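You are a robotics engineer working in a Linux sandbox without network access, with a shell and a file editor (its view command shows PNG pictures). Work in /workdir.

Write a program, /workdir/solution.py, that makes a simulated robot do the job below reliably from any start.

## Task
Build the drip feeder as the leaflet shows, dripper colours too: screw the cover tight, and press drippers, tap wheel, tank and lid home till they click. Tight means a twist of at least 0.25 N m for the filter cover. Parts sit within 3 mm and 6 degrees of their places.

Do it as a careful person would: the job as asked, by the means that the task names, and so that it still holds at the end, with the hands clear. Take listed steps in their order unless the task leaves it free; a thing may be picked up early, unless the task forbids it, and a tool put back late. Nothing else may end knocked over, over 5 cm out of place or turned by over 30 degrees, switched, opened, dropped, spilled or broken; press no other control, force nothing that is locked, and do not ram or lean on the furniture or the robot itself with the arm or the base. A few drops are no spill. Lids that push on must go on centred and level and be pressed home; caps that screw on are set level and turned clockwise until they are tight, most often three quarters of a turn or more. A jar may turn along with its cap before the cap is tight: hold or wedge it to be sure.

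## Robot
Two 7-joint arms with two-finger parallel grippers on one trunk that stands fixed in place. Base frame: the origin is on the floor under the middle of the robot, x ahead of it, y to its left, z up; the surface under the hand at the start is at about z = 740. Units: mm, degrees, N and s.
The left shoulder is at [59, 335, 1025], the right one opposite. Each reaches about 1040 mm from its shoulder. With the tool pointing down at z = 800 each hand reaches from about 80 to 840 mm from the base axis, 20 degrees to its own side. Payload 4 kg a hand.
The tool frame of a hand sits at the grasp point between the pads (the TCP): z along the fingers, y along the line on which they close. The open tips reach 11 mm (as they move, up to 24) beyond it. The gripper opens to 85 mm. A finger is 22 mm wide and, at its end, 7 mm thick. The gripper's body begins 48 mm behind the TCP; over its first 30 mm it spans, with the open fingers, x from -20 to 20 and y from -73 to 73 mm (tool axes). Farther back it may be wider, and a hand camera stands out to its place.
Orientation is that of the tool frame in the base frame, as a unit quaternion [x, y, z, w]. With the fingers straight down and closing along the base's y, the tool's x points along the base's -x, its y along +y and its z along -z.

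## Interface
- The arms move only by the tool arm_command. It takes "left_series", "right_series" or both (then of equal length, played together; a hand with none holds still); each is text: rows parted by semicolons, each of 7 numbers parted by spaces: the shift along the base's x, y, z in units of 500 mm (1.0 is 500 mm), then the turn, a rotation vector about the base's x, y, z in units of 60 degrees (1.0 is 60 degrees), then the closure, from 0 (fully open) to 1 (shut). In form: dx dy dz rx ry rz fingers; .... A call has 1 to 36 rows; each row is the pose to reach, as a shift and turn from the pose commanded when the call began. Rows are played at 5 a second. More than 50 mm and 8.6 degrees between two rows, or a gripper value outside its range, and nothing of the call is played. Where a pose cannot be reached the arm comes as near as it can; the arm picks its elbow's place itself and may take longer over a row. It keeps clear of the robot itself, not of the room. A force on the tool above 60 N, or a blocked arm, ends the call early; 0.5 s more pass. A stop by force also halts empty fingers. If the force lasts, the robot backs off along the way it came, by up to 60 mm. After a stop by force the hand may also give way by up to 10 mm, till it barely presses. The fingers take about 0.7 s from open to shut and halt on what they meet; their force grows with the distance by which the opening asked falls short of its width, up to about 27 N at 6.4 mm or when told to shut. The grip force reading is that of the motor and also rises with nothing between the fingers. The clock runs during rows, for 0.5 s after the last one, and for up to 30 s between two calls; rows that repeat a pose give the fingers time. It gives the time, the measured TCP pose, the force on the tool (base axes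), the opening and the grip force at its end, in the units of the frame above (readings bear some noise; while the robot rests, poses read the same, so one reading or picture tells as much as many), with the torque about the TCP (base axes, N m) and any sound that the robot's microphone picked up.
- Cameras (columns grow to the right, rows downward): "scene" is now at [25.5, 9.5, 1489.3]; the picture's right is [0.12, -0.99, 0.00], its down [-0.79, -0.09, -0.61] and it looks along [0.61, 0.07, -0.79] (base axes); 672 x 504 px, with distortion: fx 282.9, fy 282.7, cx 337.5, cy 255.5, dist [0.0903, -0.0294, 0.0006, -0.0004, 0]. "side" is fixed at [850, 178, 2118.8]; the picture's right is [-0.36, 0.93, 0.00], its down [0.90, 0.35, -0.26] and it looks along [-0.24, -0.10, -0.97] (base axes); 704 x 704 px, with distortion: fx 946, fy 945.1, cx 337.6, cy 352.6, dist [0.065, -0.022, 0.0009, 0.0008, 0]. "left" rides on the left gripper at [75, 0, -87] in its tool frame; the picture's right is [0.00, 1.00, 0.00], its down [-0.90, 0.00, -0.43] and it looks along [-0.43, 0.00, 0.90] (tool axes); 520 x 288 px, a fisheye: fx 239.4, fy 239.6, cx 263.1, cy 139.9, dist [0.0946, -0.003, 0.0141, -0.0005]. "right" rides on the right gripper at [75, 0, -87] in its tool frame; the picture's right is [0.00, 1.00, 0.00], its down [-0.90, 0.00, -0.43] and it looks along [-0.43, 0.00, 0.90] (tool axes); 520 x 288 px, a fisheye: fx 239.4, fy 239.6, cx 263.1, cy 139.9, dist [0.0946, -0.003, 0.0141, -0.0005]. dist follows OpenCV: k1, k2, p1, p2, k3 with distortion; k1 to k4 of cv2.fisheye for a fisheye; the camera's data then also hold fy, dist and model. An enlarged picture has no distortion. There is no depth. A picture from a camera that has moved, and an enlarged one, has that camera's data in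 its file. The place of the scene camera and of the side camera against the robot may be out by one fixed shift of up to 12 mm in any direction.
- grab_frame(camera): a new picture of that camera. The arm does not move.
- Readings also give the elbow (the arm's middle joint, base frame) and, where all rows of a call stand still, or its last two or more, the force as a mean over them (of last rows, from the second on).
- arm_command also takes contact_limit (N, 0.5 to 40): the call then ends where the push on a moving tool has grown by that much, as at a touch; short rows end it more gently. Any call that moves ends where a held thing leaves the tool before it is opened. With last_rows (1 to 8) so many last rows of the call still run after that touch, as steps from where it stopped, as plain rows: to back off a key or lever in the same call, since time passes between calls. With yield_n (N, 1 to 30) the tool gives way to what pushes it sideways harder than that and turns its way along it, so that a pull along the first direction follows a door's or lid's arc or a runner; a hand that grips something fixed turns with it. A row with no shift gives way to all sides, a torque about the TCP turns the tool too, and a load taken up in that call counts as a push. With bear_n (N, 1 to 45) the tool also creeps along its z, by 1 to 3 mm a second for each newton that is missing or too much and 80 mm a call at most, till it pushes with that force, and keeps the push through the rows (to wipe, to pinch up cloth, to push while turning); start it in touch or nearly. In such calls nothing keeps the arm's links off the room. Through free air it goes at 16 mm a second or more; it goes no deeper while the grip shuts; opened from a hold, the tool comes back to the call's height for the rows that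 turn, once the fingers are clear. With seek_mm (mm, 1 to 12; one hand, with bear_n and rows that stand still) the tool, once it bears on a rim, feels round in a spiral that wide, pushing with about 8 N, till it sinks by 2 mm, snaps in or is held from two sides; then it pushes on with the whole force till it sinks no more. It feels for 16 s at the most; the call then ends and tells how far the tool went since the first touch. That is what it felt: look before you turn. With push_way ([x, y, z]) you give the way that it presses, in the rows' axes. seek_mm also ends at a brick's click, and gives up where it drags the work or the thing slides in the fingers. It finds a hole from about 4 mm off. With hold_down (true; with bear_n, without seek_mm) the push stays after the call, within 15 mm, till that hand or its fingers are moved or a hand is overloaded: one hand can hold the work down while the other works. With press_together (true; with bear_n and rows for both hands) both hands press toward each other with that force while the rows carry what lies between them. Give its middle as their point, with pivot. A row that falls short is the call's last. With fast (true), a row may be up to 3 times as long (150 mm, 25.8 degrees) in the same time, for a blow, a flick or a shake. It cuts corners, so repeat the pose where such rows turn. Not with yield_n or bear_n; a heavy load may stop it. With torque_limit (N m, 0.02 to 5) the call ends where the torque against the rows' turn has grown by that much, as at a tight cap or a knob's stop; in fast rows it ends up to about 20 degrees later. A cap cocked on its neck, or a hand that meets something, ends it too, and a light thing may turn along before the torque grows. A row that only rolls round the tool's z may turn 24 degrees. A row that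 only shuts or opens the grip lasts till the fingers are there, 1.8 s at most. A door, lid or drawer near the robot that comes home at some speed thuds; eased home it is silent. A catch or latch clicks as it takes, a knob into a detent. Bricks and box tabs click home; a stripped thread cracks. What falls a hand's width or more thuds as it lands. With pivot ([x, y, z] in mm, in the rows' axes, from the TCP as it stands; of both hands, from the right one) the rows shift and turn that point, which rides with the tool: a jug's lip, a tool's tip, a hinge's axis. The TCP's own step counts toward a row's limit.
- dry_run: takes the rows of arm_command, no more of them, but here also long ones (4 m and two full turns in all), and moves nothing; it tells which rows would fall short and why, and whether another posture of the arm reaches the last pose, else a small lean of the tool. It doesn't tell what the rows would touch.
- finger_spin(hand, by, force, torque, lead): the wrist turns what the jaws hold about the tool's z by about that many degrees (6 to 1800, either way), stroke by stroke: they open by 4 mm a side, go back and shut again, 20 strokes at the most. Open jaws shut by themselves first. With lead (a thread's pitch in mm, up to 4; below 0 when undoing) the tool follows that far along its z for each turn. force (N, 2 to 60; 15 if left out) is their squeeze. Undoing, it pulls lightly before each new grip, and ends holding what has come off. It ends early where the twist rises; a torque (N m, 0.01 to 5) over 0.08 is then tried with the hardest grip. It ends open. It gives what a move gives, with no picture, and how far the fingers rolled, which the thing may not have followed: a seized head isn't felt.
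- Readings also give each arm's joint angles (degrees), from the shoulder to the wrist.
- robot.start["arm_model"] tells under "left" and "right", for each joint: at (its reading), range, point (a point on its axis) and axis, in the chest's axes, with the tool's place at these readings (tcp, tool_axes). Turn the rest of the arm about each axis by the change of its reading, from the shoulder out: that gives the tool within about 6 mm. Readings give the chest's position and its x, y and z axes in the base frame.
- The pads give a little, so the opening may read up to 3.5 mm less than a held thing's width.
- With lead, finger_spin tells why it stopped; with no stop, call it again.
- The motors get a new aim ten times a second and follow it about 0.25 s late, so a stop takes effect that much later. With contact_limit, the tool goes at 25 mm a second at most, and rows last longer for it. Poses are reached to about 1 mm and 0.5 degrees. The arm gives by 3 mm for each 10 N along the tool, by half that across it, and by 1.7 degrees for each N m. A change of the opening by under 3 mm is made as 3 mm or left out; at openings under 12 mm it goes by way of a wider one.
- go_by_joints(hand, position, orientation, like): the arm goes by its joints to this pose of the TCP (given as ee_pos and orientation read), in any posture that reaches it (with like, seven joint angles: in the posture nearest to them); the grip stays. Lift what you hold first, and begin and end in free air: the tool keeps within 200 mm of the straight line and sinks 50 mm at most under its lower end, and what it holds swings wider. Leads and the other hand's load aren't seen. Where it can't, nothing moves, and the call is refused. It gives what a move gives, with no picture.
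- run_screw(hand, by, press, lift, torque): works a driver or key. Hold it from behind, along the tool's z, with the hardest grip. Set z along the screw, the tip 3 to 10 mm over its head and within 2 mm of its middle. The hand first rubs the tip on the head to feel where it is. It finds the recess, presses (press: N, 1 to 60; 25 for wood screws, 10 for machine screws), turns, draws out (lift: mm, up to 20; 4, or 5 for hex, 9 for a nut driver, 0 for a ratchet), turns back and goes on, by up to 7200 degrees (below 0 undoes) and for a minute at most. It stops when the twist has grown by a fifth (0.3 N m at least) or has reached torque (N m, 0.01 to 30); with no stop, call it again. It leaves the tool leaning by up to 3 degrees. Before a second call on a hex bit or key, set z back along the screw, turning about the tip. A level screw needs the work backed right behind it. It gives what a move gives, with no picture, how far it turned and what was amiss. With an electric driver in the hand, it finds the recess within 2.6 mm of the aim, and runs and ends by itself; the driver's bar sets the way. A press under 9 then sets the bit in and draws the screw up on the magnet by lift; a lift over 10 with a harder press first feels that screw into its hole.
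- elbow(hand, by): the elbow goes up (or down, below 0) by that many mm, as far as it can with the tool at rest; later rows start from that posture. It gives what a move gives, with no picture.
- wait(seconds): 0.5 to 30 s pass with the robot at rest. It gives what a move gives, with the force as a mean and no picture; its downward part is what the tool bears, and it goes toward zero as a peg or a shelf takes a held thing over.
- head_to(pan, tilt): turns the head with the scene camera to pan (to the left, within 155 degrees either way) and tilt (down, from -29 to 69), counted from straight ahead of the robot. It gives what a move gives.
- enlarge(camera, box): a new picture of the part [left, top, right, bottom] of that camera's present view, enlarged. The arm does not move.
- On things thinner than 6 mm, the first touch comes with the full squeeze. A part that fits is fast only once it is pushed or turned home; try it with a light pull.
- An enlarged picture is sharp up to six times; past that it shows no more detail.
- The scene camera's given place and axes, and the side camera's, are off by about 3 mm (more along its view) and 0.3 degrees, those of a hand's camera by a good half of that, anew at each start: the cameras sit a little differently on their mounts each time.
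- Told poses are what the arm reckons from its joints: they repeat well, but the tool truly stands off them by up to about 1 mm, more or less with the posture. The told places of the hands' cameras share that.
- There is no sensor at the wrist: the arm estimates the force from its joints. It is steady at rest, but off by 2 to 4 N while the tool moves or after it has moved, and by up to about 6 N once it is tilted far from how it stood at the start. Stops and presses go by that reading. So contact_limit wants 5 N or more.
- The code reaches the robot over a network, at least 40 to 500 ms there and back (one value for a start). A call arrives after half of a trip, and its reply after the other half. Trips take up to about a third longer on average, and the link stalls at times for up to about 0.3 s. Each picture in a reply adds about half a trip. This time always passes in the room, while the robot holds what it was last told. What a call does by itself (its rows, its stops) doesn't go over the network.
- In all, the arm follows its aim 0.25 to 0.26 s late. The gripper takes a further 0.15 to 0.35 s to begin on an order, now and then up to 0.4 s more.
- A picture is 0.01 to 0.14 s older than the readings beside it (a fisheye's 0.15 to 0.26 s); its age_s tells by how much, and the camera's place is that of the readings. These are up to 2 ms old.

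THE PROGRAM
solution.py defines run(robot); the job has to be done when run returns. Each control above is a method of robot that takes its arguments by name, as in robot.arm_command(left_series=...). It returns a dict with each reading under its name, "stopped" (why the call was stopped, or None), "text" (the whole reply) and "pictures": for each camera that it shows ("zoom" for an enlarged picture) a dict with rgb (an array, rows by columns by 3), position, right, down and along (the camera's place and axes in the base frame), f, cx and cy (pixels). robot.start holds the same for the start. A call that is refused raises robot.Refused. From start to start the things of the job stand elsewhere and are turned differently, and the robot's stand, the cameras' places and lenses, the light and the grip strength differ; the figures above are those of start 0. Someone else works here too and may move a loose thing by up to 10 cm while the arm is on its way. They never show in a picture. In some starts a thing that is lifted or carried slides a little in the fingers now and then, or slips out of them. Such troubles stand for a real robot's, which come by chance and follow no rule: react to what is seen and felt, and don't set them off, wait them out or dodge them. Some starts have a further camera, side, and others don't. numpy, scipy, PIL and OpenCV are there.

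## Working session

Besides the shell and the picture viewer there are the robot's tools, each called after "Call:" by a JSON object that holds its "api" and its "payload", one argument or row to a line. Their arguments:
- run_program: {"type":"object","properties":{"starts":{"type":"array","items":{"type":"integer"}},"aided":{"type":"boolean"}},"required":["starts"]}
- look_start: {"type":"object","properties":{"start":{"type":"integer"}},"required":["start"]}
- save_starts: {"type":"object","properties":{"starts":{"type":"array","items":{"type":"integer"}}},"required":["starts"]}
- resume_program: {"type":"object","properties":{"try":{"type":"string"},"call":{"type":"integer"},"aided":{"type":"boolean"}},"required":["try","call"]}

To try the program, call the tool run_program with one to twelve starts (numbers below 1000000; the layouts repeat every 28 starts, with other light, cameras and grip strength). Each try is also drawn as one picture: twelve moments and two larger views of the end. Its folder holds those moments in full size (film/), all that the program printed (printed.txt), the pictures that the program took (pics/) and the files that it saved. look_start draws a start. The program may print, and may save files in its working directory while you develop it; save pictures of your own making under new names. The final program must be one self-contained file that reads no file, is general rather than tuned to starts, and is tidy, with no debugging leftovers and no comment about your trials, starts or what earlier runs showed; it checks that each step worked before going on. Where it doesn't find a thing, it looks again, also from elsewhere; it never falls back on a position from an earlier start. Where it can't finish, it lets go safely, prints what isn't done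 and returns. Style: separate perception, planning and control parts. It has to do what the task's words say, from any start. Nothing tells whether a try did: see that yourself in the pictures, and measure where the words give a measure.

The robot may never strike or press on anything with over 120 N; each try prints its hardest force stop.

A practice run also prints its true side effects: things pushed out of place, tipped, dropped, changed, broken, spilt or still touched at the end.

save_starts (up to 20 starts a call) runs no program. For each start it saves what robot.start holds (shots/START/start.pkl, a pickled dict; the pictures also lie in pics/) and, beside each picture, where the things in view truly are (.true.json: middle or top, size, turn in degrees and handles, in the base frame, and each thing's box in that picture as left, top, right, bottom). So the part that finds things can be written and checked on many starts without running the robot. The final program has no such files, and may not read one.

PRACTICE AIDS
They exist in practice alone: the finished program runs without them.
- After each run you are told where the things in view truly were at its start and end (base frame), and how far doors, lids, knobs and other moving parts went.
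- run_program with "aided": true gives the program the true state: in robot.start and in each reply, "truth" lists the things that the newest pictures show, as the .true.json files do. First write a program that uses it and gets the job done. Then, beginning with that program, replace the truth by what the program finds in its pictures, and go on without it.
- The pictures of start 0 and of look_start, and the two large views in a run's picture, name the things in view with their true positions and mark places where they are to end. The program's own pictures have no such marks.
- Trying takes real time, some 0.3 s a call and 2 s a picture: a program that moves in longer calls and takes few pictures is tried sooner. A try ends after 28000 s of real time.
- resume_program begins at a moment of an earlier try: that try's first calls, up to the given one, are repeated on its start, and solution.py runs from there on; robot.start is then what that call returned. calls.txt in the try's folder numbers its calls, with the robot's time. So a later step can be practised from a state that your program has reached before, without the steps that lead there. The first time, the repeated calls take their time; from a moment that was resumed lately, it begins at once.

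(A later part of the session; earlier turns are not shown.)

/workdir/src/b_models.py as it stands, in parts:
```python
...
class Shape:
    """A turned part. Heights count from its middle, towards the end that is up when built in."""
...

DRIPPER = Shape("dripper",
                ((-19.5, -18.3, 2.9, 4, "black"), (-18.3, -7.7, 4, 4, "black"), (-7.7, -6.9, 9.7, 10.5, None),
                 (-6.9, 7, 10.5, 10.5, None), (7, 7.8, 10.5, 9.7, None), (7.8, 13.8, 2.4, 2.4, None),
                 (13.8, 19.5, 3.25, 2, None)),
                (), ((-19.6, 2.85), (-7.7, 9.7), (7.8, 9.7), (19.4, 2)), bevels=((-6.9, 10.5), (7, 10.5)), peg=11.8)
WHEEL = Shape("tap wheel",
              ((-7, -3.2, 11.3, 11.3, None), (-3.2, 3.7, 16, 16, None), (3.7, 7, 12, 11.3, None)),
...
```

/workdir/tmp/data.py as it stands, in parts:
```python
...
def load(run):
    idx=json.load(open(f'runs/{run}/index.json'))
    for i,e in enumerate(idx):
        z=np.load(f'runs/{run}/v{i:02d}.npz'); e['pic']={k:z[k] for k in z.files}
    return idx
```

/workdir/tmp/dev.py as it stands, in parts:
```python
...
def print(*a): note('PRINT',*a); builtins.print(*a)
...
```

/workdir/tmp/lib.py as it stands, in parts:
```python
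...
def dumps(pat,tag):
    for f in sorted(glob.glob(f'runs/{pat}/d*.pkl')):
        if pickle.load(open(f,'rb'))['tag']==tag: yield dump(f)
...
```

```bash
cd /workdir && cat src/f_control.py src/g_task.py tmp/dev.py
```

```text
# ----------------------------------------------------------------------------------------
# Control: the link to the robot, the cameras and the motions of one arm
# ----------------------------------------------------------------------------------------

class Trouble(Exception):
    """A step that did not work and may be tried again."""


class Link:
    """Calls the robot and keeps its newest readings."""

    def __init__(self, robot):
        self.robot = robot
        self.readings = dict(robot.start)

    def call(self, name, **arguments):
        try:
            reply = getattr(self.robot, name)(**arguments)
        except self.robot.Refused as refusal:
            raise Trouble(f"{name} was refused: {refusal}") from refusal
        self.readings.update(reply)
        return reply


class Camera:
    """Takes enlarged pictures. `correction` is how far it truly sits from its told place on its carrier."""

    def __init__(self, link, name, picture, carrier):
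        self.link, self.name, self.carrier = link, name, carrier
        self.whole = View.of(picture)
        self.mount = carrier().inverse() @ self.whole.frame
        self.fisheye, self.distortion = picture.get("model") == "fisheye", picture.get("dist", (0, 0))[:2]
        self.correction = np.zeros(3)

    def pixels(self, points):
        """Where points show in the whole, distorted picture."""
        local = (self.carrier() @ self.mount).to_local(points)
        radius = norm(local[..., :2])[..., None] + 1e-9
        spread = np.arctan2(radius, local[..., 2:])
        spread = spread if self.fisheye else np.tan(np.minimum(spread, 0.95))
        bent = spread * (1 + self.distortion[0] * spread ** 2 + self.distortion[1] * spread ** 4)
        return self.whole.middle + self.whole.focal * bent * local[..., :2] / radius

    def enlarge(self, middle, half):
        half = half * min(1, *((self.whole.size / 2 - 0.1) / half))
        middle = np.clip(middle, half + 0.05, self.whole.size - half - 0.05)
        reply = self.link.call("enlarge", camera=self.name, box=np.r_[middle - half, middle + half].tolist())
        view = View.of(reply["pictures"]["zoom"])
        view.frame = view.frame.shifted(self.carrier().R @ self.correction)
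        return view

    def look(self, points):
        """A square picture that just holds these points."""
        pixels = self.pixels(points)
        return self.enlarge((pixels.min(0) + pixels.max(0)) / 2, np.full(2, max(*np.ptp(pixels, axis=0), 48) / 2))

    def scan(self, points, columns=3, rows=2):
        """A large picture of these points, put together from tiles."""
        pixels = np.clip(self.pixels(points), 0, self.whole.size)
        low, high = pixels.min(0), pixels.max(0)
        half = self.whole.size * (0.53 * (high - low) / (columns, rows) / self.whole.size).max()
        step = (high - low) / (columns, rows)
        return View.mosaic([self.enlarge(low + (vec(column, row) + 0.5) * step, half)
                            for row in range(rows) for column in range(columns)])


class Arm:
    """One arm with its gripper and its camera."""

    FULL_OPENING = 85.2
    MOST_ROWS = 36

    def __init__(self, link, name):
        self.link, self.name = link, name
        chest = Frame(vec(*link.readings["chest position"]), np.array(link.readings["chest axes"]).T)
        self.model = ArmModel(link.readings["arm_model"][name], chest)
        self.camera = Camera(link, name, link.robot.start["pictures"][name], lambda: self.tool)
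        self.asked_opening = self.FULL_OPENING

    def reading(self, key):
        return np.array(self.link.readings[f"{self.name}_{key}"], float)

    @property
    def tool(self):
        return Frame(self.reading("ee_pos"), Rotation.from_quat(self.reading("orientation")).as_matrix())

    @property
    def joints(self):
        return self.reading("joint angles")

    @property
    def opening(self):
        return float(self.reading("opening"))

    @property
    def gripper(self):
        return Gripper(self.tool, self.opening)

    @property
    def force(self):
        return self.reading("wrist_force")

    def series(self, poses):
        """The rows that lead through these poses, as the argument of a call."""
        tool, closure = self.tool, 1 - self.asked_opening / self.FULL_OPENING
        rows = [(*(pose.p - tool.p) / 500, *rotvec(pose.R @ tool.R.T) / 60, closure) for pose in poses]
        return {f"{self.name}_series": ";".join(" ".join(f"{v:.6f}" for v in row) for row in rows)}

    def one_call(self, poses):
        """As many of the poses as one call can hold: its turns count from its start, up to half a turn."""
        turns = norm(rotvec(np.array([pose.R for pose in poses[:self.MOST_ROWS]]) @ self.tool.R.T))
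        return poses[:np.argmax(np.r_[turns > 165, True])]

    def play(self, poses, **options):
        while True:
            batch = self.one_call(poses)
            reply = self.link.call("arm_command", **self.series(batch), **options)
            poses = poses[len(batch):]
            if reply["stopped"] or not poses:
                return reply

    def can_play(self, poses):
        return "fall short" not in self.link.call("dry_run", **self.series(self.one_call(poses)))["text"]

    def move(self, target, step=25.0, **options):
        """Go straight to a pose, `step` mm a row, easing out at the end."""
        shift, spin = target.p - self.tool.p, rotvec(target.R @ self.tool.R.T)
        count = int(np.ceil(max(norm(shift) / step, norm(spin) / 6, 1e-6)))
        shares = np.r_[np.arange(1, count) / count, 1 - 0.3 / count, 1]
        return self.play([Frame(self.tool.p + s * shift, turn(unit(spin), s * norm(spin)) @ self.tool.R)
                          for s in shares], **options)

    def shift(self, by, step=25.0, **options):
        return self.move(self.tool.shifted(by), step, **options)

    def set_fingers(self, opening):
        self.asked_opening = float(np.clip(opening, 0, self.FULL_OPENING))
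        return self.play([self.tool] * 3)

    def go_by_joints(self, target, joints):
        return self.link.call("go_by_joints", hand=self.name, position=target.p.tolist(),
                              orientation=Rotation.from_matrix(target.R).as_quat().tolist(),
                              like=[float(q) for q in joints])


# ----------------------------------------------------------------------------------------
# Control: building the feeder
# ----------------------------------------------------------------------------------------

SURVEY_CORNERS = np.array([(380, -650, TABLE_Z), (380, 700, TABLE_Z), (340, 0, TABLE_Z), (1060, 0, 1010)])
CUBE = np.vstack([np.eye(3), -np.eye(3)])


class Builder:
    def __init__(self, robot):
        self.link = Link(robot)
        self.arms = {name: Arm(self.link, name) for name in ("left", "right")}
        self.head = None
        self.world = None
        self.seats = []

    def travel(self, arm, goal, load=None):
        """Bring a hand to a pose by a clear way. `load` is the part in it, in the tool frame."""
        spheres = np.vstack([Gripper.finger_spheres(max(arm.asked_opening, arm.opening)), Gripper.body_spheres()]
                            + ([part_spheres(load)] if load else []))
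        solids = self.world.solids() + self.world.heaps if self.world else []
        for rows in plan_travels(arm.model, arm.joints, arm.tool, goal, solids, spheres):
            if arm.can_play(rows):
                reply = arm.play(rows + rows[-1:] * 2)
                if reply["stopped"]:
                    raise Trouble(reply["stopped"])
                return
        raise Trouble("no clear way")

    def park(self, arm):
        place = vec(380, 560 * arm.model.side, 1000)
        if norm(arm.tool.p - place) > 20:
            goals = [Frame(place, tool_axes(yaw)) for yaw in AZIMUTHS]
            rated = [arm.model.best_posture(goal, arm.joints) for goal in goals]
            self.travel(arm, goals[np.argmin([cost + np.abs(joints - arm.joints).max() / 100 for joints, cost in rated])])

    def take_turn(self, name):
        for arm in self.arms.values():
            if arm.name != name:
                self.park(arm)
        return self.arms[name]

    def prepare(self):
        for arm in self.arms.values():
            arm.asked_opening = 60
            self.park(arm)
            view = arm.camera.look(arm.tool.to_world([(0, -45, 0), (0, 45, 0), (0, 0, 20)]))
            error = find_camera_error(view, arm.gripper)
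            if error is not None:
                arm.camera.correction = error
        self.link.call("head_to", pan=0, tilt=50)
        picture = self.link.call("grab_frame", camera="scene")["pictures"]["scene"]
        self.head = Camera(self.link, "scene", picture, lambda: Frame(np.zeros(3), np.eye(3)))
        view = self.head.scan(SURVEY_CORNERS)
        board, feeder, leaflet = find_fixtures(view)
        colours = read_colour_order(view, leaflet)
        self.world = World(board, feeder, leaflet)
        arm = self.arms["right"]
        self.travel(arm, Frame(vec(*feeder.centre[:2] - (20, 0), BOARD_Z + 200), tool_axes(180)))
        close = arm.camera.look(feeder.solids()[0].corners())
        true = find_fixture(close, Feeder, vec(*feeder.centre[:2], BOARD_Z), 1)
        self.head.correction = true.centre - feeder.centre
        motion = Frame(self.head.correction, np.eye(3))
        view.frame = motion @ view.frame
        self.world = World(board.moved(motion), true, leaflet.moved(motion))
        for shape, fitting in FITTINGS.items():
            for i, place in enumerate(fitting.places):
                self.seats.append(Part(shape, COLOURS.get(shape) or colours[i], true.frame.to_world(place), UP))
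        self.world.loose = find_loose(view, self.world, [(seat.shape, seat.colour) for seat in self.seats], False)
        self.world.heaps = find_heaps(view, self.world)

    def survey(self):
        for arm in self.arms.values():
            self.park(arm)
        view = self.head.scan(SURVEY_CORNERS)
        self.world.loose = find_loose(view, self.world, [(seat.shape, seat.colour) for seat in self.seats], False)

    def choose(self, shape):
        """The best grasp for a part of this shape, and its seat; no seat if the part is only to be shifted."""
        best, parts = (None, None), [part for part in self.world.loose if part.shape is shape]
        for part in parts:
            seat = next(seat for seat in self.seats if seat.name == part.name)
            grasp = GraspPlanner(self.world, self.arms.values(), part).fitting(seat, best[0].cost if best[0] else 11)
            best = (grasp, seat) if grasp else best
        for part in parts if best[0] is None else ():
            grasp = GraspPlanner(self.world, self.arms.values(), part).shifting(best[0].cost if best[0] else 20)
            best = (grasp, None) if grasp else best
        if best[0] is None:
            raise Trouble("no grasp")
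        return best

    def look_again(self, arm, part):
        view = arm.camera.look(part.centre + (part.shape.half + part.shape.radius + 15) * CUBE)
        found = find_again(view, self.world, part, arm.gripper)
        self.world.loose.remove(part)
        if found is None:
            raise Trouble(f"the {part.name} is no longer there")
        self.world.loose.append(found)
        return found

    def fetch(self, grasp, seat):
        arm = self.take_turn(grasp.arm)
        for _ in range(3):
            arm.asked_opening = grasp.opening
            self.travel(arm, grasp.standoff)
            planner = GraspPlanner(self.world, [arm], self.look_again(arm, grasp.part))
            grasp = planner.fitting(seat, grasp.cost + 2, like=grasp) if seat else planner.shifting(grasp.cost + 2)
            if grasp is None:
                return None
            if norm(grasp.standoff.p - arm.tool.p) < 30 and norm(rotvec(grasp.tool.R @ arm.tool.R.T)) < 25:
                break
        arm.asked_opening = grasp.opening
        arm.move(grasp.tool.shifted(-28 * grasp.tool.R[:, 2]))
        if arm.move(grasp.tool, 5, contact_limit=8)["stopped"] and norm(arm.tool.p - grasp.tool.p) > 3:
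            arm.move(grasp.standoff)
            raise Trouble("the fingers met something")
        arm.set_fingers(grasp.width - (5 if grasp.part.shape is SEAL else 12))
        self.world.loose.remove(grasp.part)
        load = grasp.part.moved(arm.tool.inverse())
        load.centre[1] = 0
        arm.shift(45 * UP, 15)
        if arm.opening < arm.asked_opening + 1:
            raise Trouble("nothing in the fingers")
        return arm, grasp, load

    def line_up(self, arm, load, seat):
        """The tool pose that puts the held part in its seat, from a look at both."""
        part = load.moved(arm.tool)
        view = arm.camera.look(np.vstack(part.hulls() + [seat.at(-seat.shape.half) + 45 * CUBE]))
        part = fit_held(view, arm.gripper, part)
        if part is None:
            raise Trouble("the part does not show in the fingers")
        mate = self.world.built[-1] if seat.shape in (SEAL, TANK, LID) else self.world.feeder
        blockers = arm.gripper.solids() + part.solids() + [s for other in self.world.built if other is not mate for s in other.solids()]
        fit = fit_edges(view, mate, (2, 2, 0.7, 0, 0, 0.3), 2.5 * view.scale(seat.centre), blockers)
        anchor = mate.centre if mate is not self.world.feeder else seat.centre
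        target = seat.centre + (fit.thing.centre - mate.centre) * vec(1, 1, 0)
        home = arm.tool.turned(align(part.axis, UP), part.centre).shifted(target - part.centre)
        return home, part.moved(arm.tool.inverse()), replace(seat, centre=target)

    def install(self, arm, grasp, load, seat):
        fitting = FITTINGS[seat.shape]
        self.travel(arm, grasp.goal.shifted((fitting.entry + HOVER) * UP), load)
        home, load, target = self.line_up(arm, load, seat)
        arm.move(home.shifted((fitting.entry + 8) * UP), 10)
        home, load, target = self.line_up(arm, load, seat)
        arm.move(home.shifted((fitting.entry + 5) * UP), 10)
        arm.move(home.shifted(-6 * UP), 2.5, contact_limit=6)
        note("touch", arm.tool.p - home.p)
        if fitting.push:
            arm.play([arm.tool] * 8, bear_n=fitting.push, push_way=[0, 0, -1])
            note("pressed", arm.tool.p - home.p)
        arm.set_fingers(grasp.width + 2 * FINGER_ROOM)
        note("released", arm.tool.p - home.p)
        if seat.shape is COVER:
            self.link.call("finger_spin", hand=arm.name, by=720, force=40, torque=0.4, lead=3)
        arm.shift(50 * unit(UP - arm.tool.R[:, 2]), 12)
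        arm.play([arm.tool] * 2)
        view = arm.camera.look(np.vstack(target.hulls() + [target.centre + 25 * CUBE]))
        blockers = arm.gripper.solids() + self.world.solids()[1:]
        fits = [fit_edges(view, spun.moved(Frame(dz * UP, np.eye(3))), (0.3, 0.3, 4, 1, 1, 15), 2 * view.scale(target.centre), blockers)
                for spun in target.spins() for dz in (-4, 0, 4, 8)]
        fit = max(fits, key=lambda fit: fit.hit)
        note("seated", fit.thing.centre - seat.centre, fit.thing.axis, fit.support)
        self.seats.remove(seat)
        self.world.built.append(replace(seat, centre=vec(*seat.centre[:2], fit.thing.centre[2])))

    def lay_down(self, arm, grasp, load):
        self.travel(arm, grasp.goal.shifted(HOVER * UP), load)
        arm.move(grasp.goal, 5, contact_limit=6)
        self.world.loose.append(load.moved(arm.tool))
        arm.set_fingers(arm.opening + 16)
        arm.shift(-STANDOFF * arm.tool.R[:, 2])

    def build(self):
        self.prepare()
        troubles = 0
        while self.seats and troubles < 4:
            try:
                grasp, seat = self.choose(self.seats[0].shape)
                fetched = self.fetch(grasp, seat)
                if fetched and seat:
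                    self.install(*fetched, seat)
                elif fetched:
                    self.lay_down(*fetched)
            except Trouble as trouble:
                note("TROUBLE", trouble)
                troubles += 1
                for arm in self.arms.values():
                    arm.set_fingers(60)
                self.survey()
        for arm in self.arms.values():
            self.park(arm)


def run(robot):
    Builder(robot).build()

# ---- dev helpers
import builtins,json,time,pickle,traceback
_log=open('log.txt','w')
np.set_printoptions(precision=1,suppress=True,linewidth=200)
def note(*a): builtins.print(*[round(x,2) if isinstance(x,float) else x for x in a],file=_log,flush=True)
def print(*a): note('PRINT',*a); builtins.print(*a)
_S=dict(n=0,calls=0,link=None,views=[])
_call=Link.call
def _dev_call(self,name,**k):
    _S['link']=self; _S['calls']+=1
    try: r=_call(self,name,**k)
    except Trouble as e: note('  REFUSED',e); raise
    if name in('enlarge','grab_frame','head_to'): return r
    if name=='dry_run':
        if 'fall short' in r['text']: note('  dry',r['text'][:300].replace('\n',' '))
        return r
    hands=[h for h in('left','right') if h+'_series' in k or k.get('hand')==h]
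    extra=[l for l in r['text'].split('\n') if l.strip() and not l.startswith(('left_','right_','chest','head','time','left j','right j','truth'))]
    opts={a:b for a,b in k.items() if not a.endswith('series') and a not in('hand','position','orientation','like')}
    for h in hands or ['right']:
        rows=k[h+'_series'].count(';')+1 if h+'_series' in k else name
        note(f"  #{_S['calls']} t{r['time']:.0f} {h[0]} {rows}",*[f'{a}={b}' for a,b in opts.items()],'p',vec(*r[h+'_ee_pos']),'F',vec(*r[h+'_wrist_force']),'Tz',r[h+'_torque'][2],'o',r[h+'_opening'],'g',r[h+'_grasp_force'],*(['STOP',r['stopped']] if r['stopped'] else []),*extra)
    return r
Link.call=_dev_call
def _save(view,tag,things=(),blockers=(),**data):
    n=_S['n']; _S['n']+=1
    im=np.clip((view.rgb[:,:,::-1]/255.)**.8*255,0,255).astype(np.uint8).copy()
    for t in things:
        if t is None: continue
        for p in view.project(unhidden(*t.outline(view.eye),view.eye,blockers)[0]): cv2.circle(im,tuple(np.round(p*16).astype(int)),14,(255,0,255),-1,cv2.LINE_AA,4)
    cv2.putText(im,f'{n} {tag}',(4,22),0,.75,(0,255,255),2)
    cv2.imwrite(f'd{n:03d}.jpg',im)
    def plain(x):
        if isinstance(x,Part): return ('Part',x.shape.name,x.colour,x.centre,x.axis,x.spoke,x.score)
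        if isinstance(x,Gripper): return ('Gripper',x.tool.p,x.tool.R,x.opening)
        if isinstance(x,Fixture): return (type(x).__name__,x.frame.p,x.frame.R,x.score)
        if isinstance(x,World): return ('World',plain(x.board),plain(x.feeder),plain(x.leaflet),[(h.origin,h.cell,h.outline_distance.astype(np.float32)) for h in x.heaps],plain(x.loose),plain(x.built))
        if isinstance(x,list): return [plain(y) for y in x]
        if isinstance(x,Shape): return ('Shape',x.name)
        return x
    pickle.dump(dict(tag=tag,png=cv2.imencode('.png',view.rgb)[1],p=view.frame.p,R=view.frame.R,focal=view.focal,middle=view.middle,truth=_S['link'].readings.get('truth'),**{k:plain(x) for k,x in data.items()}),open(f'd{n:03d}.pkl','wb'))
    return n
def _true(part):
    T=[t for t in _S['link'].readings.get('truth') or [] if t['name']==part.name]
    if not T: return ''
    t=min(T,key=lambda t:norm(part.centre-t['centre'])); return f"err {part.centre-t['centre']} tilt {t['tilt']}/{angle_between(part.axis,UP):.0f}"
def _hook(name,after):
    owner,_,attr=name.rpartition('.')
    if (attr not in globals()) if not owner else not hasattr(globals()[owner],attr): return
    f=getattr(globals()[owner],attr) if owner else globals()[attr]
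    def g(*a,**k):
        t=time.process_time(); r=f(*a,**k); after(r,time.process_time()-t,*a,**k); return r
    setattr(globals()[owner],attr,g) if owner else globals().__setitem__(attr,g)
def _h(r,t,view,world,part,gripper):
    n=_save(view,'again',[r],gripper.solids(),world=world,part=part,gripper=gripper)
    note(f' d{n} again',part.name,*(('moved',r.centre-part.centre,'ax',r.axis.round(2).tolist(),'s',r.score,_true(r)) if r else ('NONE',_true(part))))
_hook('find_again',_h)
def _h(r,t,view,gripper,part):
    n=_save(view,'held',[r],gripper.solids(),part=part,gripper=gripper)
    note(f' d{n} held',*(('slid',(r.centre-part.centre)@gripper.tool.R,'swung',rotvec(align(part.axis,r.axis))@gripper.tool.R,'s',r.score,_true(r)) if r else ('NONE',_true(part))))
_hook('fit_held',_h)
def _h(r,t,view,world,wanted,hidden):
    n=_save(view,'survey',r,world=world,wanted=[(s.name,c) for s,c in wanted])
    note(f' d{n} survey {len(r)}/{len(wanted)} {t:.0f}s',[round(p.score*100) for p in r])
_hook('find_loose',_h)
def _h(r,t,b,shape,*a):
    g=r[0]; note(f'== {g.part.name} {"fit" if r[1] else "SHIFT"} {g.arm} c{g.cost:.1f} at',g.part.centre,'ax',g.part.axis@g.tool.R,'mid',g.tool.to_local(g.part.centre),'open',g.opening,'z',g.tool.R[:,2],'gz',g.goal.R[:,2],f'{t:.1f}s')
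_hook('Builder.choose',_h)
_hook('Builder.prepare',lambda r,t,b: note('prepared head',b.head.correction,'feeder',b.world.feeder.centre,b.world.feeder.score,'board',b.world.board.centre,'cams',*[a.camera.correction for a in b.arms.values()]))
_fe=fit_edges
def _h(r,t,b,arm,load,seat): note('  mate shift',r[2].centre-seat.centre)
_hook('Builder.line_up',_h)
_run=run
def run(robot):
    try: _run(robot)
    except Exception: note(traceback.format_exc()); builtins.print('DEV CRASH')
    note('END cpu',time.process_time())
```

```bash
cd /workdir && cat tmp/lib.py tmp/t12.py tmp/t14.py tmp/t15.py tmp/lg.sh tmp/mont.py; ls runs; ls tmp | head -100
```

```text
import sys; sys.path.insert(0,'/workdir/tmp')
exec(compile(''.join(open(f).read() for f in sorted(__import__('glob').glob('/workdir/src/*.py'))),'/workdir/tmp/all.py','exec'))
open('/workdir/tmp/all.py','w').write(''.join(open(f).read() for f in sorted(__import__('glob').glob('/workdir/src/*.py'))))
from data import *; from mont import mont
import time
np.set_printoptions(precision=2,suppress=True,linewidth=170)
def draw(view,things,blockers=(),im=None,z=1):
    if im is None:
        im=np.clip((view.rgb[:,:,::-1]/255.)**.8*255,0,255).astype(np.uint8)
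        im=cv2.resize(im,None,fx=z,fy=z,interpolation=cv2.INTER_CUBIC)
    for t in things:
        px=view.project(unhidden(*t.outline(view.eye),view.eye,blockers)[0])
        for p in px: cv2.circle(im,tuple(np.round(((p+.5)*z-.5)*16).astype(int)),16,(255,0,255),-1,cv2.LINE_AA,4)
    return im
def tool_of(e,side): return Frame(vec(*e['read'][side+'_ee_pos']),Rotation.from_quat(e['read'][side+'_orientation']).as_matrix())
def views(run):
    idx=json.load(open(f'/workdir/runs/{run}/index.json'))
    for i,e in enumerate(idx):
        e['view']=View(cv2.imread(f'/workdir/runs/{run}/v{i:03d}.png')[:,:,::-1].copy(),Frame(vec(*e['p']),np.array(e['R'])),e['focal'],vec(*e['middle'])) if 'rgb' not in e else None
    return idx
def truth0(s):
    T={}
    for c in ('side','scene'):
        for t in json.load(open(f'/workdir/shots/{s%28}/pics/000_{c}.true.json'))['things']: T[t['name'],tuple(t.get('centre',()))]=t
    return list(T.values())
STARTS=[0,4,7,8,13,14,16,21]
import pickle,glob
SH={s.name:s for s in SEARCH_ORDER}
def unplain(x):
    if isinstance(x,tuple) and x and isinstance(x[0],str):
        k=x[0]
        if k=='Part': return Part(SH[x[1]],*x[2:])
        if k=='Gripper': return Gripper(Frame(x[1],x[2]),x[3])
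        if k in('Board','Feeder','Leaflet'): return globals()[k](Frame(x[1],x[2]),x[3])
        if k=='World': return World(unplain(x[1]),unplain(x[2]),unplain(x[3]),[Heap(*h) for h in x[4]],unplain(x[5]),unplain(x[6]))
        if k=='Shape': return SH[x[1]]
    if isinstance(x,list) and x and isinstance(x[0],tuple): return [unplain(y) for y in x]
    return x
def dump(f):
    d=pickle.load(open(f if f.startswith(('/','runs')) else f'/workdir/runs/{f}.pkl','rb'))
    d={k:unplain(v) for k,v in d.items()}
    d['view']=View(cv2.imdecode(d['png'],1),Frame(d['p'],d['R']),d['focal'],d['middle']); d['file']=f
    if 'world' in d and 'part' in d:
        m=[p for p in d['world'].loose if norm(p.centre-d['part'].centre)<1e-6]
        if m: d['part']=m[0]
    return d
def dumps(pat,tag):
    for f in sorted(glob.glob(f'runs/{pat}/d*.pkl')):
        if pickle.load(open(f,'rb'))['tag']==tag: yield dump(f)
def true_of(d,part):
    T=[t for t in d['truth'] or [] if t['name']==part.name]
    return min(T,key=lambda t:norm(part.centre-t['centre'])) if T else None
from lib import *
import pickle,os
from multiprocessing import Pool
cv2.setNumThreads(1)
WANTED=[(DRIPPER,c) for c in DRIPPER_COLOURS]*2+list(COLOURS.items())
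def heap_pixels(view, heaps):
    mask = np.zeros(view.rgb.shape[:2], np.uint8)
    for heap in heaps:
        for contour in cv2.findContours((heap.outline_distance.T < 0).astype(np.uint8), cv2.RETR_EXTERNAL, cv2.CHAIN_APPROX_NONE)[0]:
            points = np.c_[heap.origin + heap.cell * contour[:, 0], np.full(len(contour), TABLE_Z)]
            cv2.fillPoly(mask, [np.round(view.project(points)).astype(np.int32)], 1)
    return mask > 0
def world_of(st):
    D=views(f'010_start{st}')
    v=[e for e in D if e['tag']=='survey'][0]['view']; T=truth0(st)
    b,f,l=find_fixtures(v)
    tb=[t for t in T if t['name']=='plywood board'][0]; sh=vec(*tb['centre'][:2],750)-b.centre
    v.frame=v.frame.shifted(sh); M=Frame(sh,np.eye(3)); w=World(b.moved(M),f.moved(M),l.moved(M))
    w.loose=find_loose(v,w,WANTED,False)
    w.heaps=find_heaps(v,w)
    hp=heap_pixels(v,w.heaps)
    im=v.rgb[:,:,::-1].copy(); im[hp]//=2
    cv2.imwrite(f'tmp/w{st}.png',draw(v,w.loose,im=im)[250:850])
    return (w.board,w.feeder,w.leaflet,w.heaps,[(p.shape.name,p.colour,p.centre,p.axis,p.spoke,p.score) for p in w.loose])
def load_world(st):
    b,f,l,h,ps=pickle.load(open('/workdir/tmp/worlds.pkl','rb'))[st]
    S={s.name:s for s in SEARCH_ORDER}
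    return World(b,f,l,h,[Part(S[p[0]],*p[1:]) for p in ps])
def models_of(st):
    s=pickle.load(open(f'/workdir/shots/{st}/start.pkl','rb'))
    chest=Frame(vec(*s['chest position']),np.array(s['chest axes']).T)
    return {n:ArmModel(s['arm_model'][n],chest) for n in ('left','right')},{n:vec(*s[n+'_joint angles']) for n in ('left','right')}
if __name__=='__main__':
    R=Pool(2).map(world_of,STARTS)
    pickle.dump(dict(zip(STARTS,R)),open('tmp/worlds.pkl','wb'))
    for st,r in zip(STARTS,R): print(st,len(r[3]),len(r[4]),[round(p[5]*100) for p in r[4]])
    cv2.imwrite('tmp/m1.png',mont([cv2.imread(f'tmp/w{s}.png') for s in STARTS],2,640))
from lib import *
ims=[]
for d in dumps(sys.argv[1],'held'):
    g,p=d['gripper'],d['part']
    if len(sys.argv)>2 and sys.argv[2] not in p.name: continue
    t=time.time(); r=fit_held(d['view'],g,p); T=true_of(d,p)
    if r is None: print(d['file'],'NONE'); continue
    print(d['file'][5:-4],p.name[:8],'slid',((r.centre-p.centre)@g.tool.R).round(1),'sw',(rotvec(align(p.axis,r.axis))@g.tool.R).round(0),'s',round(r.score,2),*(('err',(r.centre-T['centre']).round(1),T['tilt'],round(angle_between(r.axis,UP))) if T else ()),f'{time.time()-t:.1f}')
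    ims.append(draw(d['view'],[r],g.solids()))
cv2.imwrite('tmp/m1.png',mont(ims[:12],4,400))
from lib import *
ims=[]
for f in sys.argv[1:]:
    d=dump(f); g,p,v=d['gripper'],d['part'],d['view']
    r=fit_held(v,g,p); c=v.project(r.centre); z=700/(2.1*r.shape.size*v.scale(r.centre))
    M=np.array([[z,0,350-z*c[0]],[0,z,350-z*c[1]]])
    im=cv2.warpAffine(np.clip((v.rgb[:,:,::-1]/255.)**.6*255,0,255).astype(np.uint8),M,(700,700),flags=cv2.INTER_CUBIC)
    for q in v.project(unhidden(*r.outline(v.eye),v.eye,g.solids())[0]): cv2.circle(im,tuple(np.round((M@np.r_[q,1])*16).astype(int)),20,(255,0,255),-1,cv2.LINE_AA,4)
    ims.append(im)
cv2.imwrite('tmp/m1.png',mont(ims,3,620))
#!/bin/bash
# lg.sh run pattern before after
sed 's/stopped in row [0-9]* ([a-z]* hand): the force on the tool changed by as much as was asked; the commanded pose now lies on the row.s line, as far along as the tool got/LIM/g' /workdir/runs/$1/log.txt | grep -E -B${3:-0} -A${4:-0} "$2" | cut -c1-${5:-200}
import sys,cv2,numpy as np
def mont(ims,cols,w=None):
    if w: ims=[cv2.resize(i,(w,int(i.shape[0]*w/i.shape[1])),interpolation=cv2.INTER_AREA) for i in ims]
    H=max(i.shape[0] for i in ims);W=max(i.shape[1] for i in ims)
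    rows=(len(ims)+cols-1)//cols
    o=np.zeros((rows*H,cols*W,3),np.uint8)
    for k,i in enumerate(ims):
        o[k//cols*H:k//cols*H+i.shape[0],k%cols*W:k%cols*W+i.shape[1]]=i
    return o
if __name__=='__main__':
    out=sys.argv[1];cols=int(sys.argv[2]);w=int(sys.argv[3])
    cv2.imwrite(out,mont([cv2.imread(f) for f in sys.argv[4:]],cols,w or None))
003_start0
004_start0
005_start0
006_start0
007_start0
008_start16
008_start3
008_start5
009_start3
009_start5
010_start0
010_start13
010_start14
010_start16
010_start21
010_start4
010_start7
010_start8
011_start14
011_start4
all.py
cam.py
col.py
collect.py
data.py
dev.py
lg.sh
lib.py
lib0.py
m1.png
m2.png
mont.py
near.pkl
o_009_start3.png
o_009_start5.png
rect.py
t1.py
t10.py
t11.py
t12.py
t13.py
t14.py
t15.py
t2.py
t3.py
t4.py
t5.py
t6.py
t7.py
t8.py
t9.py
w0.png
w13.png
w14.png
w16.png
w21.png
w4.png
w7.png
w8.png
worlds.pkl
```

View /workdir/start0/pics/000_scene.png

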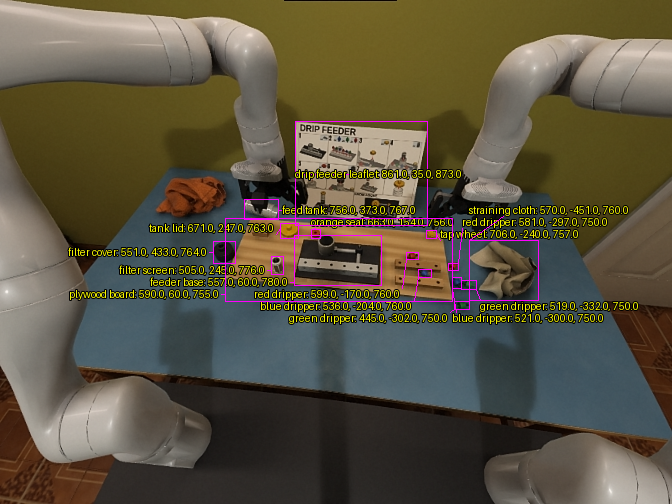

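```bash
cd /workdir && tmp/lg.sh 011_start4 '==|TROUBLE|touch|pressed|released|seated|held|again|survey|mate|prepared|spin|END' 0 0 190 | head -150
```

```text
 d0 survey 12/12 10s [79, 74, 76, 71, 88, 78, 90, 75, 90, 74, 62, 68]
prepared head [ 3.6 -8.1 -0.2] feeder [556.3  11.7 750.7] 0.71 board [588.3  12.1 750.3] cams [ 1.   0.5 -2.6] [-2.3 -0.4  4.4]
== green dripper fit right c1.4 at [ 502.9 -178.4  774. ] ax [-0. -0. -1.] mid [ 0.   0.  20.4] open 37.0 z [ 0.  0. -1.] gz [ 0.  0. -1.] 3.7s
--
 d1 again green dripper moved [ 1.  -0.1  0.2] ax [0.03, -0.0, 1.0] s 0.52 err [-1.1  1.4  1.2] tilt 0/2
--
 d2 held slid [-1.6  0.7  2.2] swung [1.3 0.7 0. ] s 0.87 err [-0.5  2.2 -2.3] tilt 3/1
  mate shift [-0.  -0.2  0. ]
--
 d3 held slid [-0.6  0.1  0.6] swung [0.1 0.  0. ] s 0.88 err [ 0.9  2.1 -2. ] tilt 2/0
  mate shift [ 0.2 -0.4  0. ]
--
touch [ 1.5  0.9 -1.7]
--
pressed [ 1.8  0.8 -3.2]
--
released [ 1.9  0.9 -3.1]
--
seated [ 0.3 -0.2 -1. ] [0. 0. 1.] 0.72
== red dripper fit right c5.0 at [ 498.8 -354.6  750.7] ax [-0.6 -0.  -0.8] mid [ 0.1 -0.  23.9] open 37.0 z [ 0.4  0.7 -0.6] gz [ 0.5 -0.3 -0.8] 3.6s
--
 d4 again red dripper moved [ 2.9  0.1 -0.3] ax [-0.43, -0.9, -0.03] s 0.8 err [0.7 1.5 0.4] tilt 90/91
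--
 d5 held slid [-0.7  0.3 -0.4] swung [-0.3 -0.3  0.2] s 0.79 err [-0.2  0.3 -1.1] tilt 1/0
  mate shift [-0.5  0.5  0. ]
--
 d6 held slid [ 0.5 -0.  -0.3] swung [-0.1 -0.7  0.1] s 0.76 err [-0.4  0.6 -0.7] tilt 1/1
  mate shift [-0.2  0.2  0. ]
--
touch [ 1.2 -0.5 -0.2]
--
pressed [ 1.3 -0.3 -1.7]
--
released [ 1.3 -0.4 -1.8]
--
seated [-0.2  0.5 -1. ] [ 0. -0.  1.] 0.88
== blue dripper fit right c6.7 at [ 587.9 -349.   750.4] ax [ 0.8 -0.  -0.5] mid [-3.6 -0.  23.9] open 31.0 z [ 0.5  0.3 -0.8] gz [-0.3  0.8 -0.5] 2.6s
--
 d7 again blue dripper moved [1.3 0.  0. ] ax [-0.86, -0.5, -0.03] s 0.64 err [-0.8  1.   0.4] tilt 90/92
--
 d8 held slid [-2.2 -0.2  4.2] swung [0.1 1.9 0.2] s 0.51 err [-1.2  2.6 -2.5] tilt 2/2
  mate shift [ 1.4 -0.3  0. ]
--
 d9 held slid [ 0.3 -0.1 -0.2] swung [ 0.1 -0.4  0.1] s 0.6 err [-0.6  3.3 -3.1] tilt 1/0
  mate shift [ 1.5 -0.4  0. ]
--
touch [-0.4  0.   8.2]
--
pressed [-1.6  4.2  6.6]
--
released [-1.6  4.   6.7]
--
seated [ 1.6 -0.2  9.3] [ 0. -0.  1.] 0.47
== red dripper fit left c10.3 at [ 436.6 -113.6  750.5] ax [ 1.   0.  -0.2] mid [-3.6 -0.  22.3] open 26.6 z [ 0.2  0.3 -0.9] gz [ 0.7  0.6 -0.2] 2.2s
--
 d10 again red dripper moved [ 2.2 -2.6 -0.4] ax [0.35, -0.94, -0.01] s 0.75 err [ 0.7 -1.1  0. ] tilt 90/90
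== red dripper SHIFT right c1.2 at [ 438.7 -116.1  750. ] ax [-0.2 -1.   0. ] mid [-4.  -0.1 17.7] open 55.02 z [ 0.  0. -1.] gz [ 0. -0. -1.] 6.1s
--
 d11 again red dripper moved [-1.5  2.9  0.3] ax [0.34, -0.94, 0.01] s 0.84 err [-0.8  1.7  0.3] tilt 90/90
--
== red dripper fit left c4.4 at [390.1 -30.4 751.2] ax [ 1.  -0.  -0.2] mid [-7.1  0.  20.3] open 37.0 z [-0.   0.2 -1. ] gz [ 0.7  0.6 -0.2] 3.1s
--
 d12 again red dripper moved [21.9  1.6 -0.9] ax [0.18, -0.98, -0.0] s 0.72 err [-0.1 -1.8 -0.7] tilt 90/90
--
 d13 held slid [-3.   0.6  1.8] swung [ 0.1 -2.2  0.3] s 0.7 err [ 1.3  1.  -2. ] tilt 0/2
  mate shift [ 2.2 -1.5  0. ]
--
 d14 held slid [-0.3  0.   0.6] swung [-0.   0.2 -0.1] s 0.76 err [ 1.7  1.5 -2.4] tilt 2/1
  mate shift [ 1.9 -1.5  0. ]
--
touch [0.9 1.1 5.9]
--
pressed [ 1.7  1.  -3.4]
--
released [ 1.8  1.1 -3.5]
--
seated [ 2.1 -1.6 -0.7] [0. 0. 1.] 0.86
== green dripper SHIFT right c3.2 at [ 533.4 -287.7  760.7] ax [ 0.2 -1.  -0. ] mid [ 0.  -0.1 17.7] open 44.49 z [ 0.  0. -1.] gz [ 0. -0. -1.] 4.7s
--
 d15 again green dripper moved [ 3.  -0.3  0.1] ax [0.24, 0.97, 0.02] s 0.88 err [0.4 1.  0.8] tilt 90/89
--
== green dripper fit left c4.3 at [ 450.3 -404.8  752.1] ax [ 0.7 -0.  -0.7] mid [-3.6  0.  23.9] open 37.0 z [ 0.5 -0.5 -0.7] gz [-0.5 -0.5 -0.7] 1.8s
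--
 d16 again green dripper moved [-2.3  3.1 -2.2] ax [-0.71, 0.7, 0.01] s 0.56 err [-2.   4.2 -0.1] tilt 90/90
--
 d17 held slid [-3.3  0.4  3.3] swung [0.  0.1 0. ] s 0.71 err [-0.3  0.2 -0.1] tilt 1/1
  mate shift [ 1.4 -1.   0. ]
--
 d18 held slid [-1.   0.   1.7] swung [-0.3  0.2 -0.3] s 0.84 err [-0.3 -0.2 -2.7] tilt 0/0
  mate shift [ 1.3 -1.1  0. ]
--
touch [-0.1 -0.1 -1.7]
--
pressed [-0.3 -0.3 -2.9]
--
released [-0.4 -0.3 -2.9]
--
seated [ 1.1 -1.4 -2.3] [-0. -0.  1.] 0.68
== blue dripper SHIFT right c5.1 at [ 529.  -236.3  761.1] ax [ 0.5 -0.9 -0. ] mid [ 0.  -0.2 18. ] open 52.5 z [ 0.  0. -1.] gz [ 0. -0. -1.] 1.8s
--
 d19 again blue dripper moved [ 3.3 -0.2 -0.3] ax [0.49, 0.87, 0.01] s 0.76 err [1.4 1.5 0.8] tilt 90/90
--
TROUBLE nothing in the fingers
--
 d20 survey 7/7 13s [70, 90, 75, 87, 74, 64, 69]
== blue dripper SHIFT right c4.6 at [ 532.4 -227.6  760.7] ax [ 0.8 -0.6  0. ] mid [-0.   0.1 16.5] open 31.66 z [ 0.  0. -1.] gz [-0.  0. -1.] 1.6s
--
 d21 again blue dripper moved [3.1 0.2 0.3] ax [0.7, 0.71, 0.01] s 0.74 err [0.6 1.6 1. ] tilt 90/90
--
== blue dripper fit right c4.4 at [391.  -30.7 752.1] ax [ 0.9  0.  -0.4] mid [-7.1  0.  22.3] open 37.0 z [ 0.2 -0.4 -0.9] gz [ 0.   0.9 -0.4] 1.5s
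--
 d22 again blue dripper moved [ 4.3  6.9 -1.7] ax [-0.09, 1.0, -0.0] s 0.75 err [-0.7  2.2 -0.6] tilt 90/90
--
 d23 held slid [-2.4 -0.4  2.4] swung [-0.1 -2.2 -0.2] s 0.52 err [ 0.2  1.5 -1.4] tilt 1/2
  mate shift [ 1.1 -0.7  0. ]
--
 d24 held slid [ 0.2 -0.3  0.5] swung [-0.  -0.1 -0. ] s 0.53 err [ 0.2  2.1 -1.8] tilt 2/0
  mate shift [ 1.2 -0.4  0. ]
--
touch [-0.2  0.2 -0.9]
--
pressed [ 0.   0.3 -2.9]
--
released [-0.1  0.4 -2.8]
--
seated [ 1.4 -0.3 -0.9] [0. 0. 1.] 0.8
== tap wheel fit right c1.1 at [ 669.8 -307.5  757.8] ax [ 0. -0. -1.] mid [-0.   0.  19.8] open 48.0 z [ 0. -0. -1.] gz [ 0.  0. -1.] 0.7s
--
 d25 again tap wheel moved [ 1.8  1.  -0.6] ax [-0.03, -0.04, 1.0] s 0.75 err [-0.4  2.5  0.2] tilt 0/3
--
 d26 again tap wheel moved [ 0.8 -0.5  0.4] ax [-0.05, -0.02, 1.0] s 0.81 err [0.4 2.  0.6] tilt 0/3
--
 d27 again tap wheel moved [ 0.1 -0.1  0.3] ax [-0.06, 0.0, 1.0] s 0.82 err [0.6 1.8 0.9] tilt 0/3
--
 d28 held slid [-0.5 -0.1  0.2] swung [ 1.7 -0.8  0. ] s 0.44 err [-0.5  0.3 -0.1] tilt 8/2
  mate shift [0. 0. 0.]
--
 d29 held slid [-0.1  0.1  0. ] swung [ 1.9 -0.1  0. ] s 0.43 err [-0.6  1.   0. ] tilt 7/2
  mate shift [0. 0. 0.]
--
touch [ 0.1 -0.6  2.7]
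--
pressed [-0.5 -0.7 -0.3]
--
released [ 0.5 -0.8 -0.6]
--
seated [ 0.2 -0.3  1. ] [-0. -0.  1.] 0.86
== filter screen fit left c2.0 at [531.4 275.6 776.7] ax [-0.  0. -1.] mid [-0.  -0.  43.7] open 46.0 z [ 0.  0. -1.] gz [ 0.  0. -1.] 2.9s
--
 d30 again filter screen moved [-0.6 -1.7 -0.5] ax [0.0, 0.0, 1.0] s 0.73 err [-1.2  0.9  0.2] tilt 0/0
```

```bash
cd /workdir && ls runs/011_start4 | head -80 | tr '\n' ' '; python3 - <<'E'
import json
print(json.dumps(json.load(open('/workdir/shots/0/pics/000_scene.true.json')))[:3000])
E
```

```text
calls.txt d000.jpg d000.pkl d001.jpg d001.pkl d002.jpg d002.pkl d003.jpg d003.pkl d004.jpg d004.pkl d005.jpg d005.pkl d006.jpg d006.pkl d007.jpg d007.pkl d008.jpg d008.pkl d009.jpg d009.pkl d010.jpg d010.pkl d011.jpg d011.pkl d012.jpg d012.pkl d013.jpg d013.pkl d014.jpg d014.pkl d015.jpg d015.pkl d016.jpg d016.pkl d017.jpg d017.pkl d018.jpg d018.pkl d019.jpg d019.pkl d020.jpg d020.pkl d021.jpg d021.pkl d022.jpg d022.pkl d023.jpg d023.pkl d024.jpg d024.pkl d025.jpg d025.pkl d026.jpg d026.pkl d027.jpg d027.pkl d028.jpg d028.pkl d029.jpg d029.pkl d030.jpg d030.pkl d031.jpg d031.pkl d032.jpg d032.pkl d033.jpg d033.pkl d034.jpg d034.pkl d035.jpg d035.pkl d036.jpg d036.pkl d037.jpg d037.pkl d038.jpg d038.pkl d039.jpg {"time_s": 0.0, "things": [{"name": "filter screen", "centre": [505.0, 245.0, 776.0], "size": [30.0, 30.0, 52.0], "yaw": -90.0, "tilt": 0, "foot_top_z": [750.0, 802.0], "box": [271, 256, 283, 274]}, {"name": "orange seal", "centre": [663.0, 154.0, 756.0], "size": [32.0, 32.0, 13.0], "yaw": -94.0, "tilt": 0, "foot_top_z": [750.0, 763.0], "box": [311, 229, 320, 238]}, {"name": "filter cover", "centre": [551.0, 433.0, 764.0], "size": [59.0, 59.0, 49.0], "yaw": -61.0, "tilt": 0, "foot_top_z": [740.0, 789.0], "box": [213, 241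, 235, 263]}, {"name": "feed tank", "centre": [756.0, 373.0, 767.0], "size": [54.0, 54.0, 119.0], "yaw": 77.0, "tilt": 90, "foot_top_z": [740.0, 794.0], "box": [244, 199, 278, 219]}, {"name": "tank lid", "centre": [671.0, 247.0, 763.0], "size": [60.0, 60.0, 26.0], "yaw": 83.0, "tilt": 0, "foot_top_z": [750.0, 776.0], "box": [280, 223, 298, 238]}, {"name": "tap wheel", "centre": [706.0, -240.0, 757.0], "size": [32.0, 32.0, 14.0], "yaw": -21.0, "tilt": 0, "foot_top_z": [750.0, 764.0], "box": [426, 230, 436, 238]}, {"name": "red dripper", "centre": [599.0, -170.0, 760.0], "size": [21.0, 21.0, 39.0], "yaw": 17.0, "tilt": 90, "foot_top_z": [750.0, 771.0], "box": [406, 252, 418, 259]}, {"name": "green dripper", "centre": [519.0, -332.0, 750.0], "size": [21.0, 21.0, 39.0], "yaw": 75.0, "tilt": 90, "foot_top_z": [740.0, 761.0], "box": [461, 280, 476, 289]}, {"name": "blue dripper", "centre": [536.0, -204.0, 760.0], "size": [21.0, 21.0, 39.0], "yaw": -28.0, "tilt": 90, "foot_top_z": [750.0, 771.0], "box": [418, 269, 431, 277]}, {"name": "red dripper", "centre": [581.0, -297.0, 750.0], "size": [21.0, 21.0, 39.0], "yaw": -133.0, "tilt": 90, "foot_top_z": [737.0, 763.0], "box": [448, 263, 458, 270]}, {"name": "blue dripper", "centre": [521.0, -300.0, 750.0], "size": [21.0, 21.0, 39.0], "yaw": -66.0, "tilt": 90, "foot_top_z": [737.0, 763.0], "box": [452, 277, 461, 288]}, {"name": "green dripper", "centre": [445.0, -302.0, 750.0], "size": [21.0, 21.0, 39.0], "yaw": -76.0, "tilt": 90, "foot_top_z": [740.0, 761.0], "box": [454, 301, 469, 309]}, {"name": "feeder base", "centre": [557.0, 60.0, 780.0], "size": [260.0, 150.0, 60.0], "yaw": -90.0, "tilt": 0, "foot_top_z": [750.0, 810.0], "box": [294, 235, 381, 285]}, {"name": "plywood board", "centre": [590.0, 60.0, 755.0], "size": [680.0, 260.0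, 30.0], "yaw": -90.0, "tilt": 0, "foot_top_z": [740.0, 770.0], "box": [225, 218, 452, 301]}, {"name": "straining cloth", "centre": [570.0, -451.0, 760.0], "corners": [[507.0, -363.0, 743.0], [521.0, -495.0, 741.0], [670.0, -508.0, 741.0], [628.0, -355.0, 741.0]], "top_z": 808.0, "own_corners": [[536.0, -395.0, 741.0], [521.0, -495.0, 741.0], [592.0, -530.0, 741.0], [628.0, -355.0, 741.0]], "lies_open": 0.29, "box": [469, 240, 538, 300]}, {"name": "drip feeder leaflet", "centre": [861.0, 35.0, 873.0], "size": [420.0, 193.0, 265.0], "yaw": -92.0, "tilt": 0, "foot_top_z": [740.0, 1005.0], "box": [295, 121, 427, 225]}]}
```

```bash
cd /workdir && export OMP_NUM_THREADS=1 OPENBLAS_NUM_THREADS=1 && python3 - <<'E'
import re
s=open('src/b_models.py').read()
old=s[s.index('DRIPPER = Shape("dripper"'):s.index('WHEEL = Shape(')]
new='''DRIPPER = Shape("dripper",
                ((-19.5, -18.3, 2.9, 4, "black"), (-18.3, -7.7, 4, 4, "black"), (-7.7, -7.1, 9.6, 10.2, None),
                 (-7.1, 7.2, 10.2, 10.2, None), (7.2, 7.8, 10.2, 9.6, None), (7.8, 13.8, 2.4, 2.4, None),
                 (13.8, 19.5, 3.25, 2, None)),
                (), ((-19.6, 2.85), (-7.7, 9.6), (7.8, 9.6), (19.4, 2)), bevels=((-7.1, 10.2), (7.2, 10.2)), peg=11.8)
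'''
open('src/b_models.py','w').write(s.replace(old,new))
E
PYTHONPATH=tmp python3 tmp/t14.py '011_start*' dripper; PYTHONPATH=tmp python3 tmp/t15.py 011_start4/d002 011_start4/d008 011_start4/d013 011_start4/d023 011_start14/d010 011_start14/d020
```

```text
Traceback (most recent call last):
  File "/workdir/tmp/t14.py", line 1, in <module>
    from lib import *
  File "/workdir/tmp/lib.py", line 2, in <module>
    exec(compile(''.join(open(f).read() for f in sorted(__import__('glob').glob('/workdir/src/*.py'))),'/workdir/tmp/all.py','exec'))
    ~~~~^^^^^^^^^^^^^^^^^^^^^^^^^^^^^^^^^^^^^^^^^^^^^^^^^^^^^^^^^^^^^^^^^^^^^^^^^^^^^^^^^^^^^^^^^^^^^^^^^^^^^^^^^^^^^^^^^^^^^^^^^^^^^
  File "/workdir/tmp/all.py", line 5, in <module>
    import cv2
ModuleNotFoundError: No module named 'cv2'
Traceback (most recent call last):
  File "/workdir/tmp/t15.py", line 1, in <module>
    from lib import *
  File "/workdir/tmp/lib.py", line 2, in <module>
    exec(compile(''.join(open(f).read() for f in sorted(__import__('glob').glob('/workdir/src/*.py'))),'/workdir/tmp/all.py','exec'))
    ~~~~^^^^^^^^^^^^^^^^^^^^^^^^^^^^^^^^^^^^^^^^^^^^^^^^^^^^^^^^^^^^^^^^^^^^^^^^^^^^^^^^^^^^^^^^^^^^^^^^^^^^^^^^^^^^^^^^^^^^^^^^^^^^^
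  File "/workdir/tmp/all.py", line 5, in <module>
    import cv2
ModuleNotFoundError: No module named 'cv2'
```

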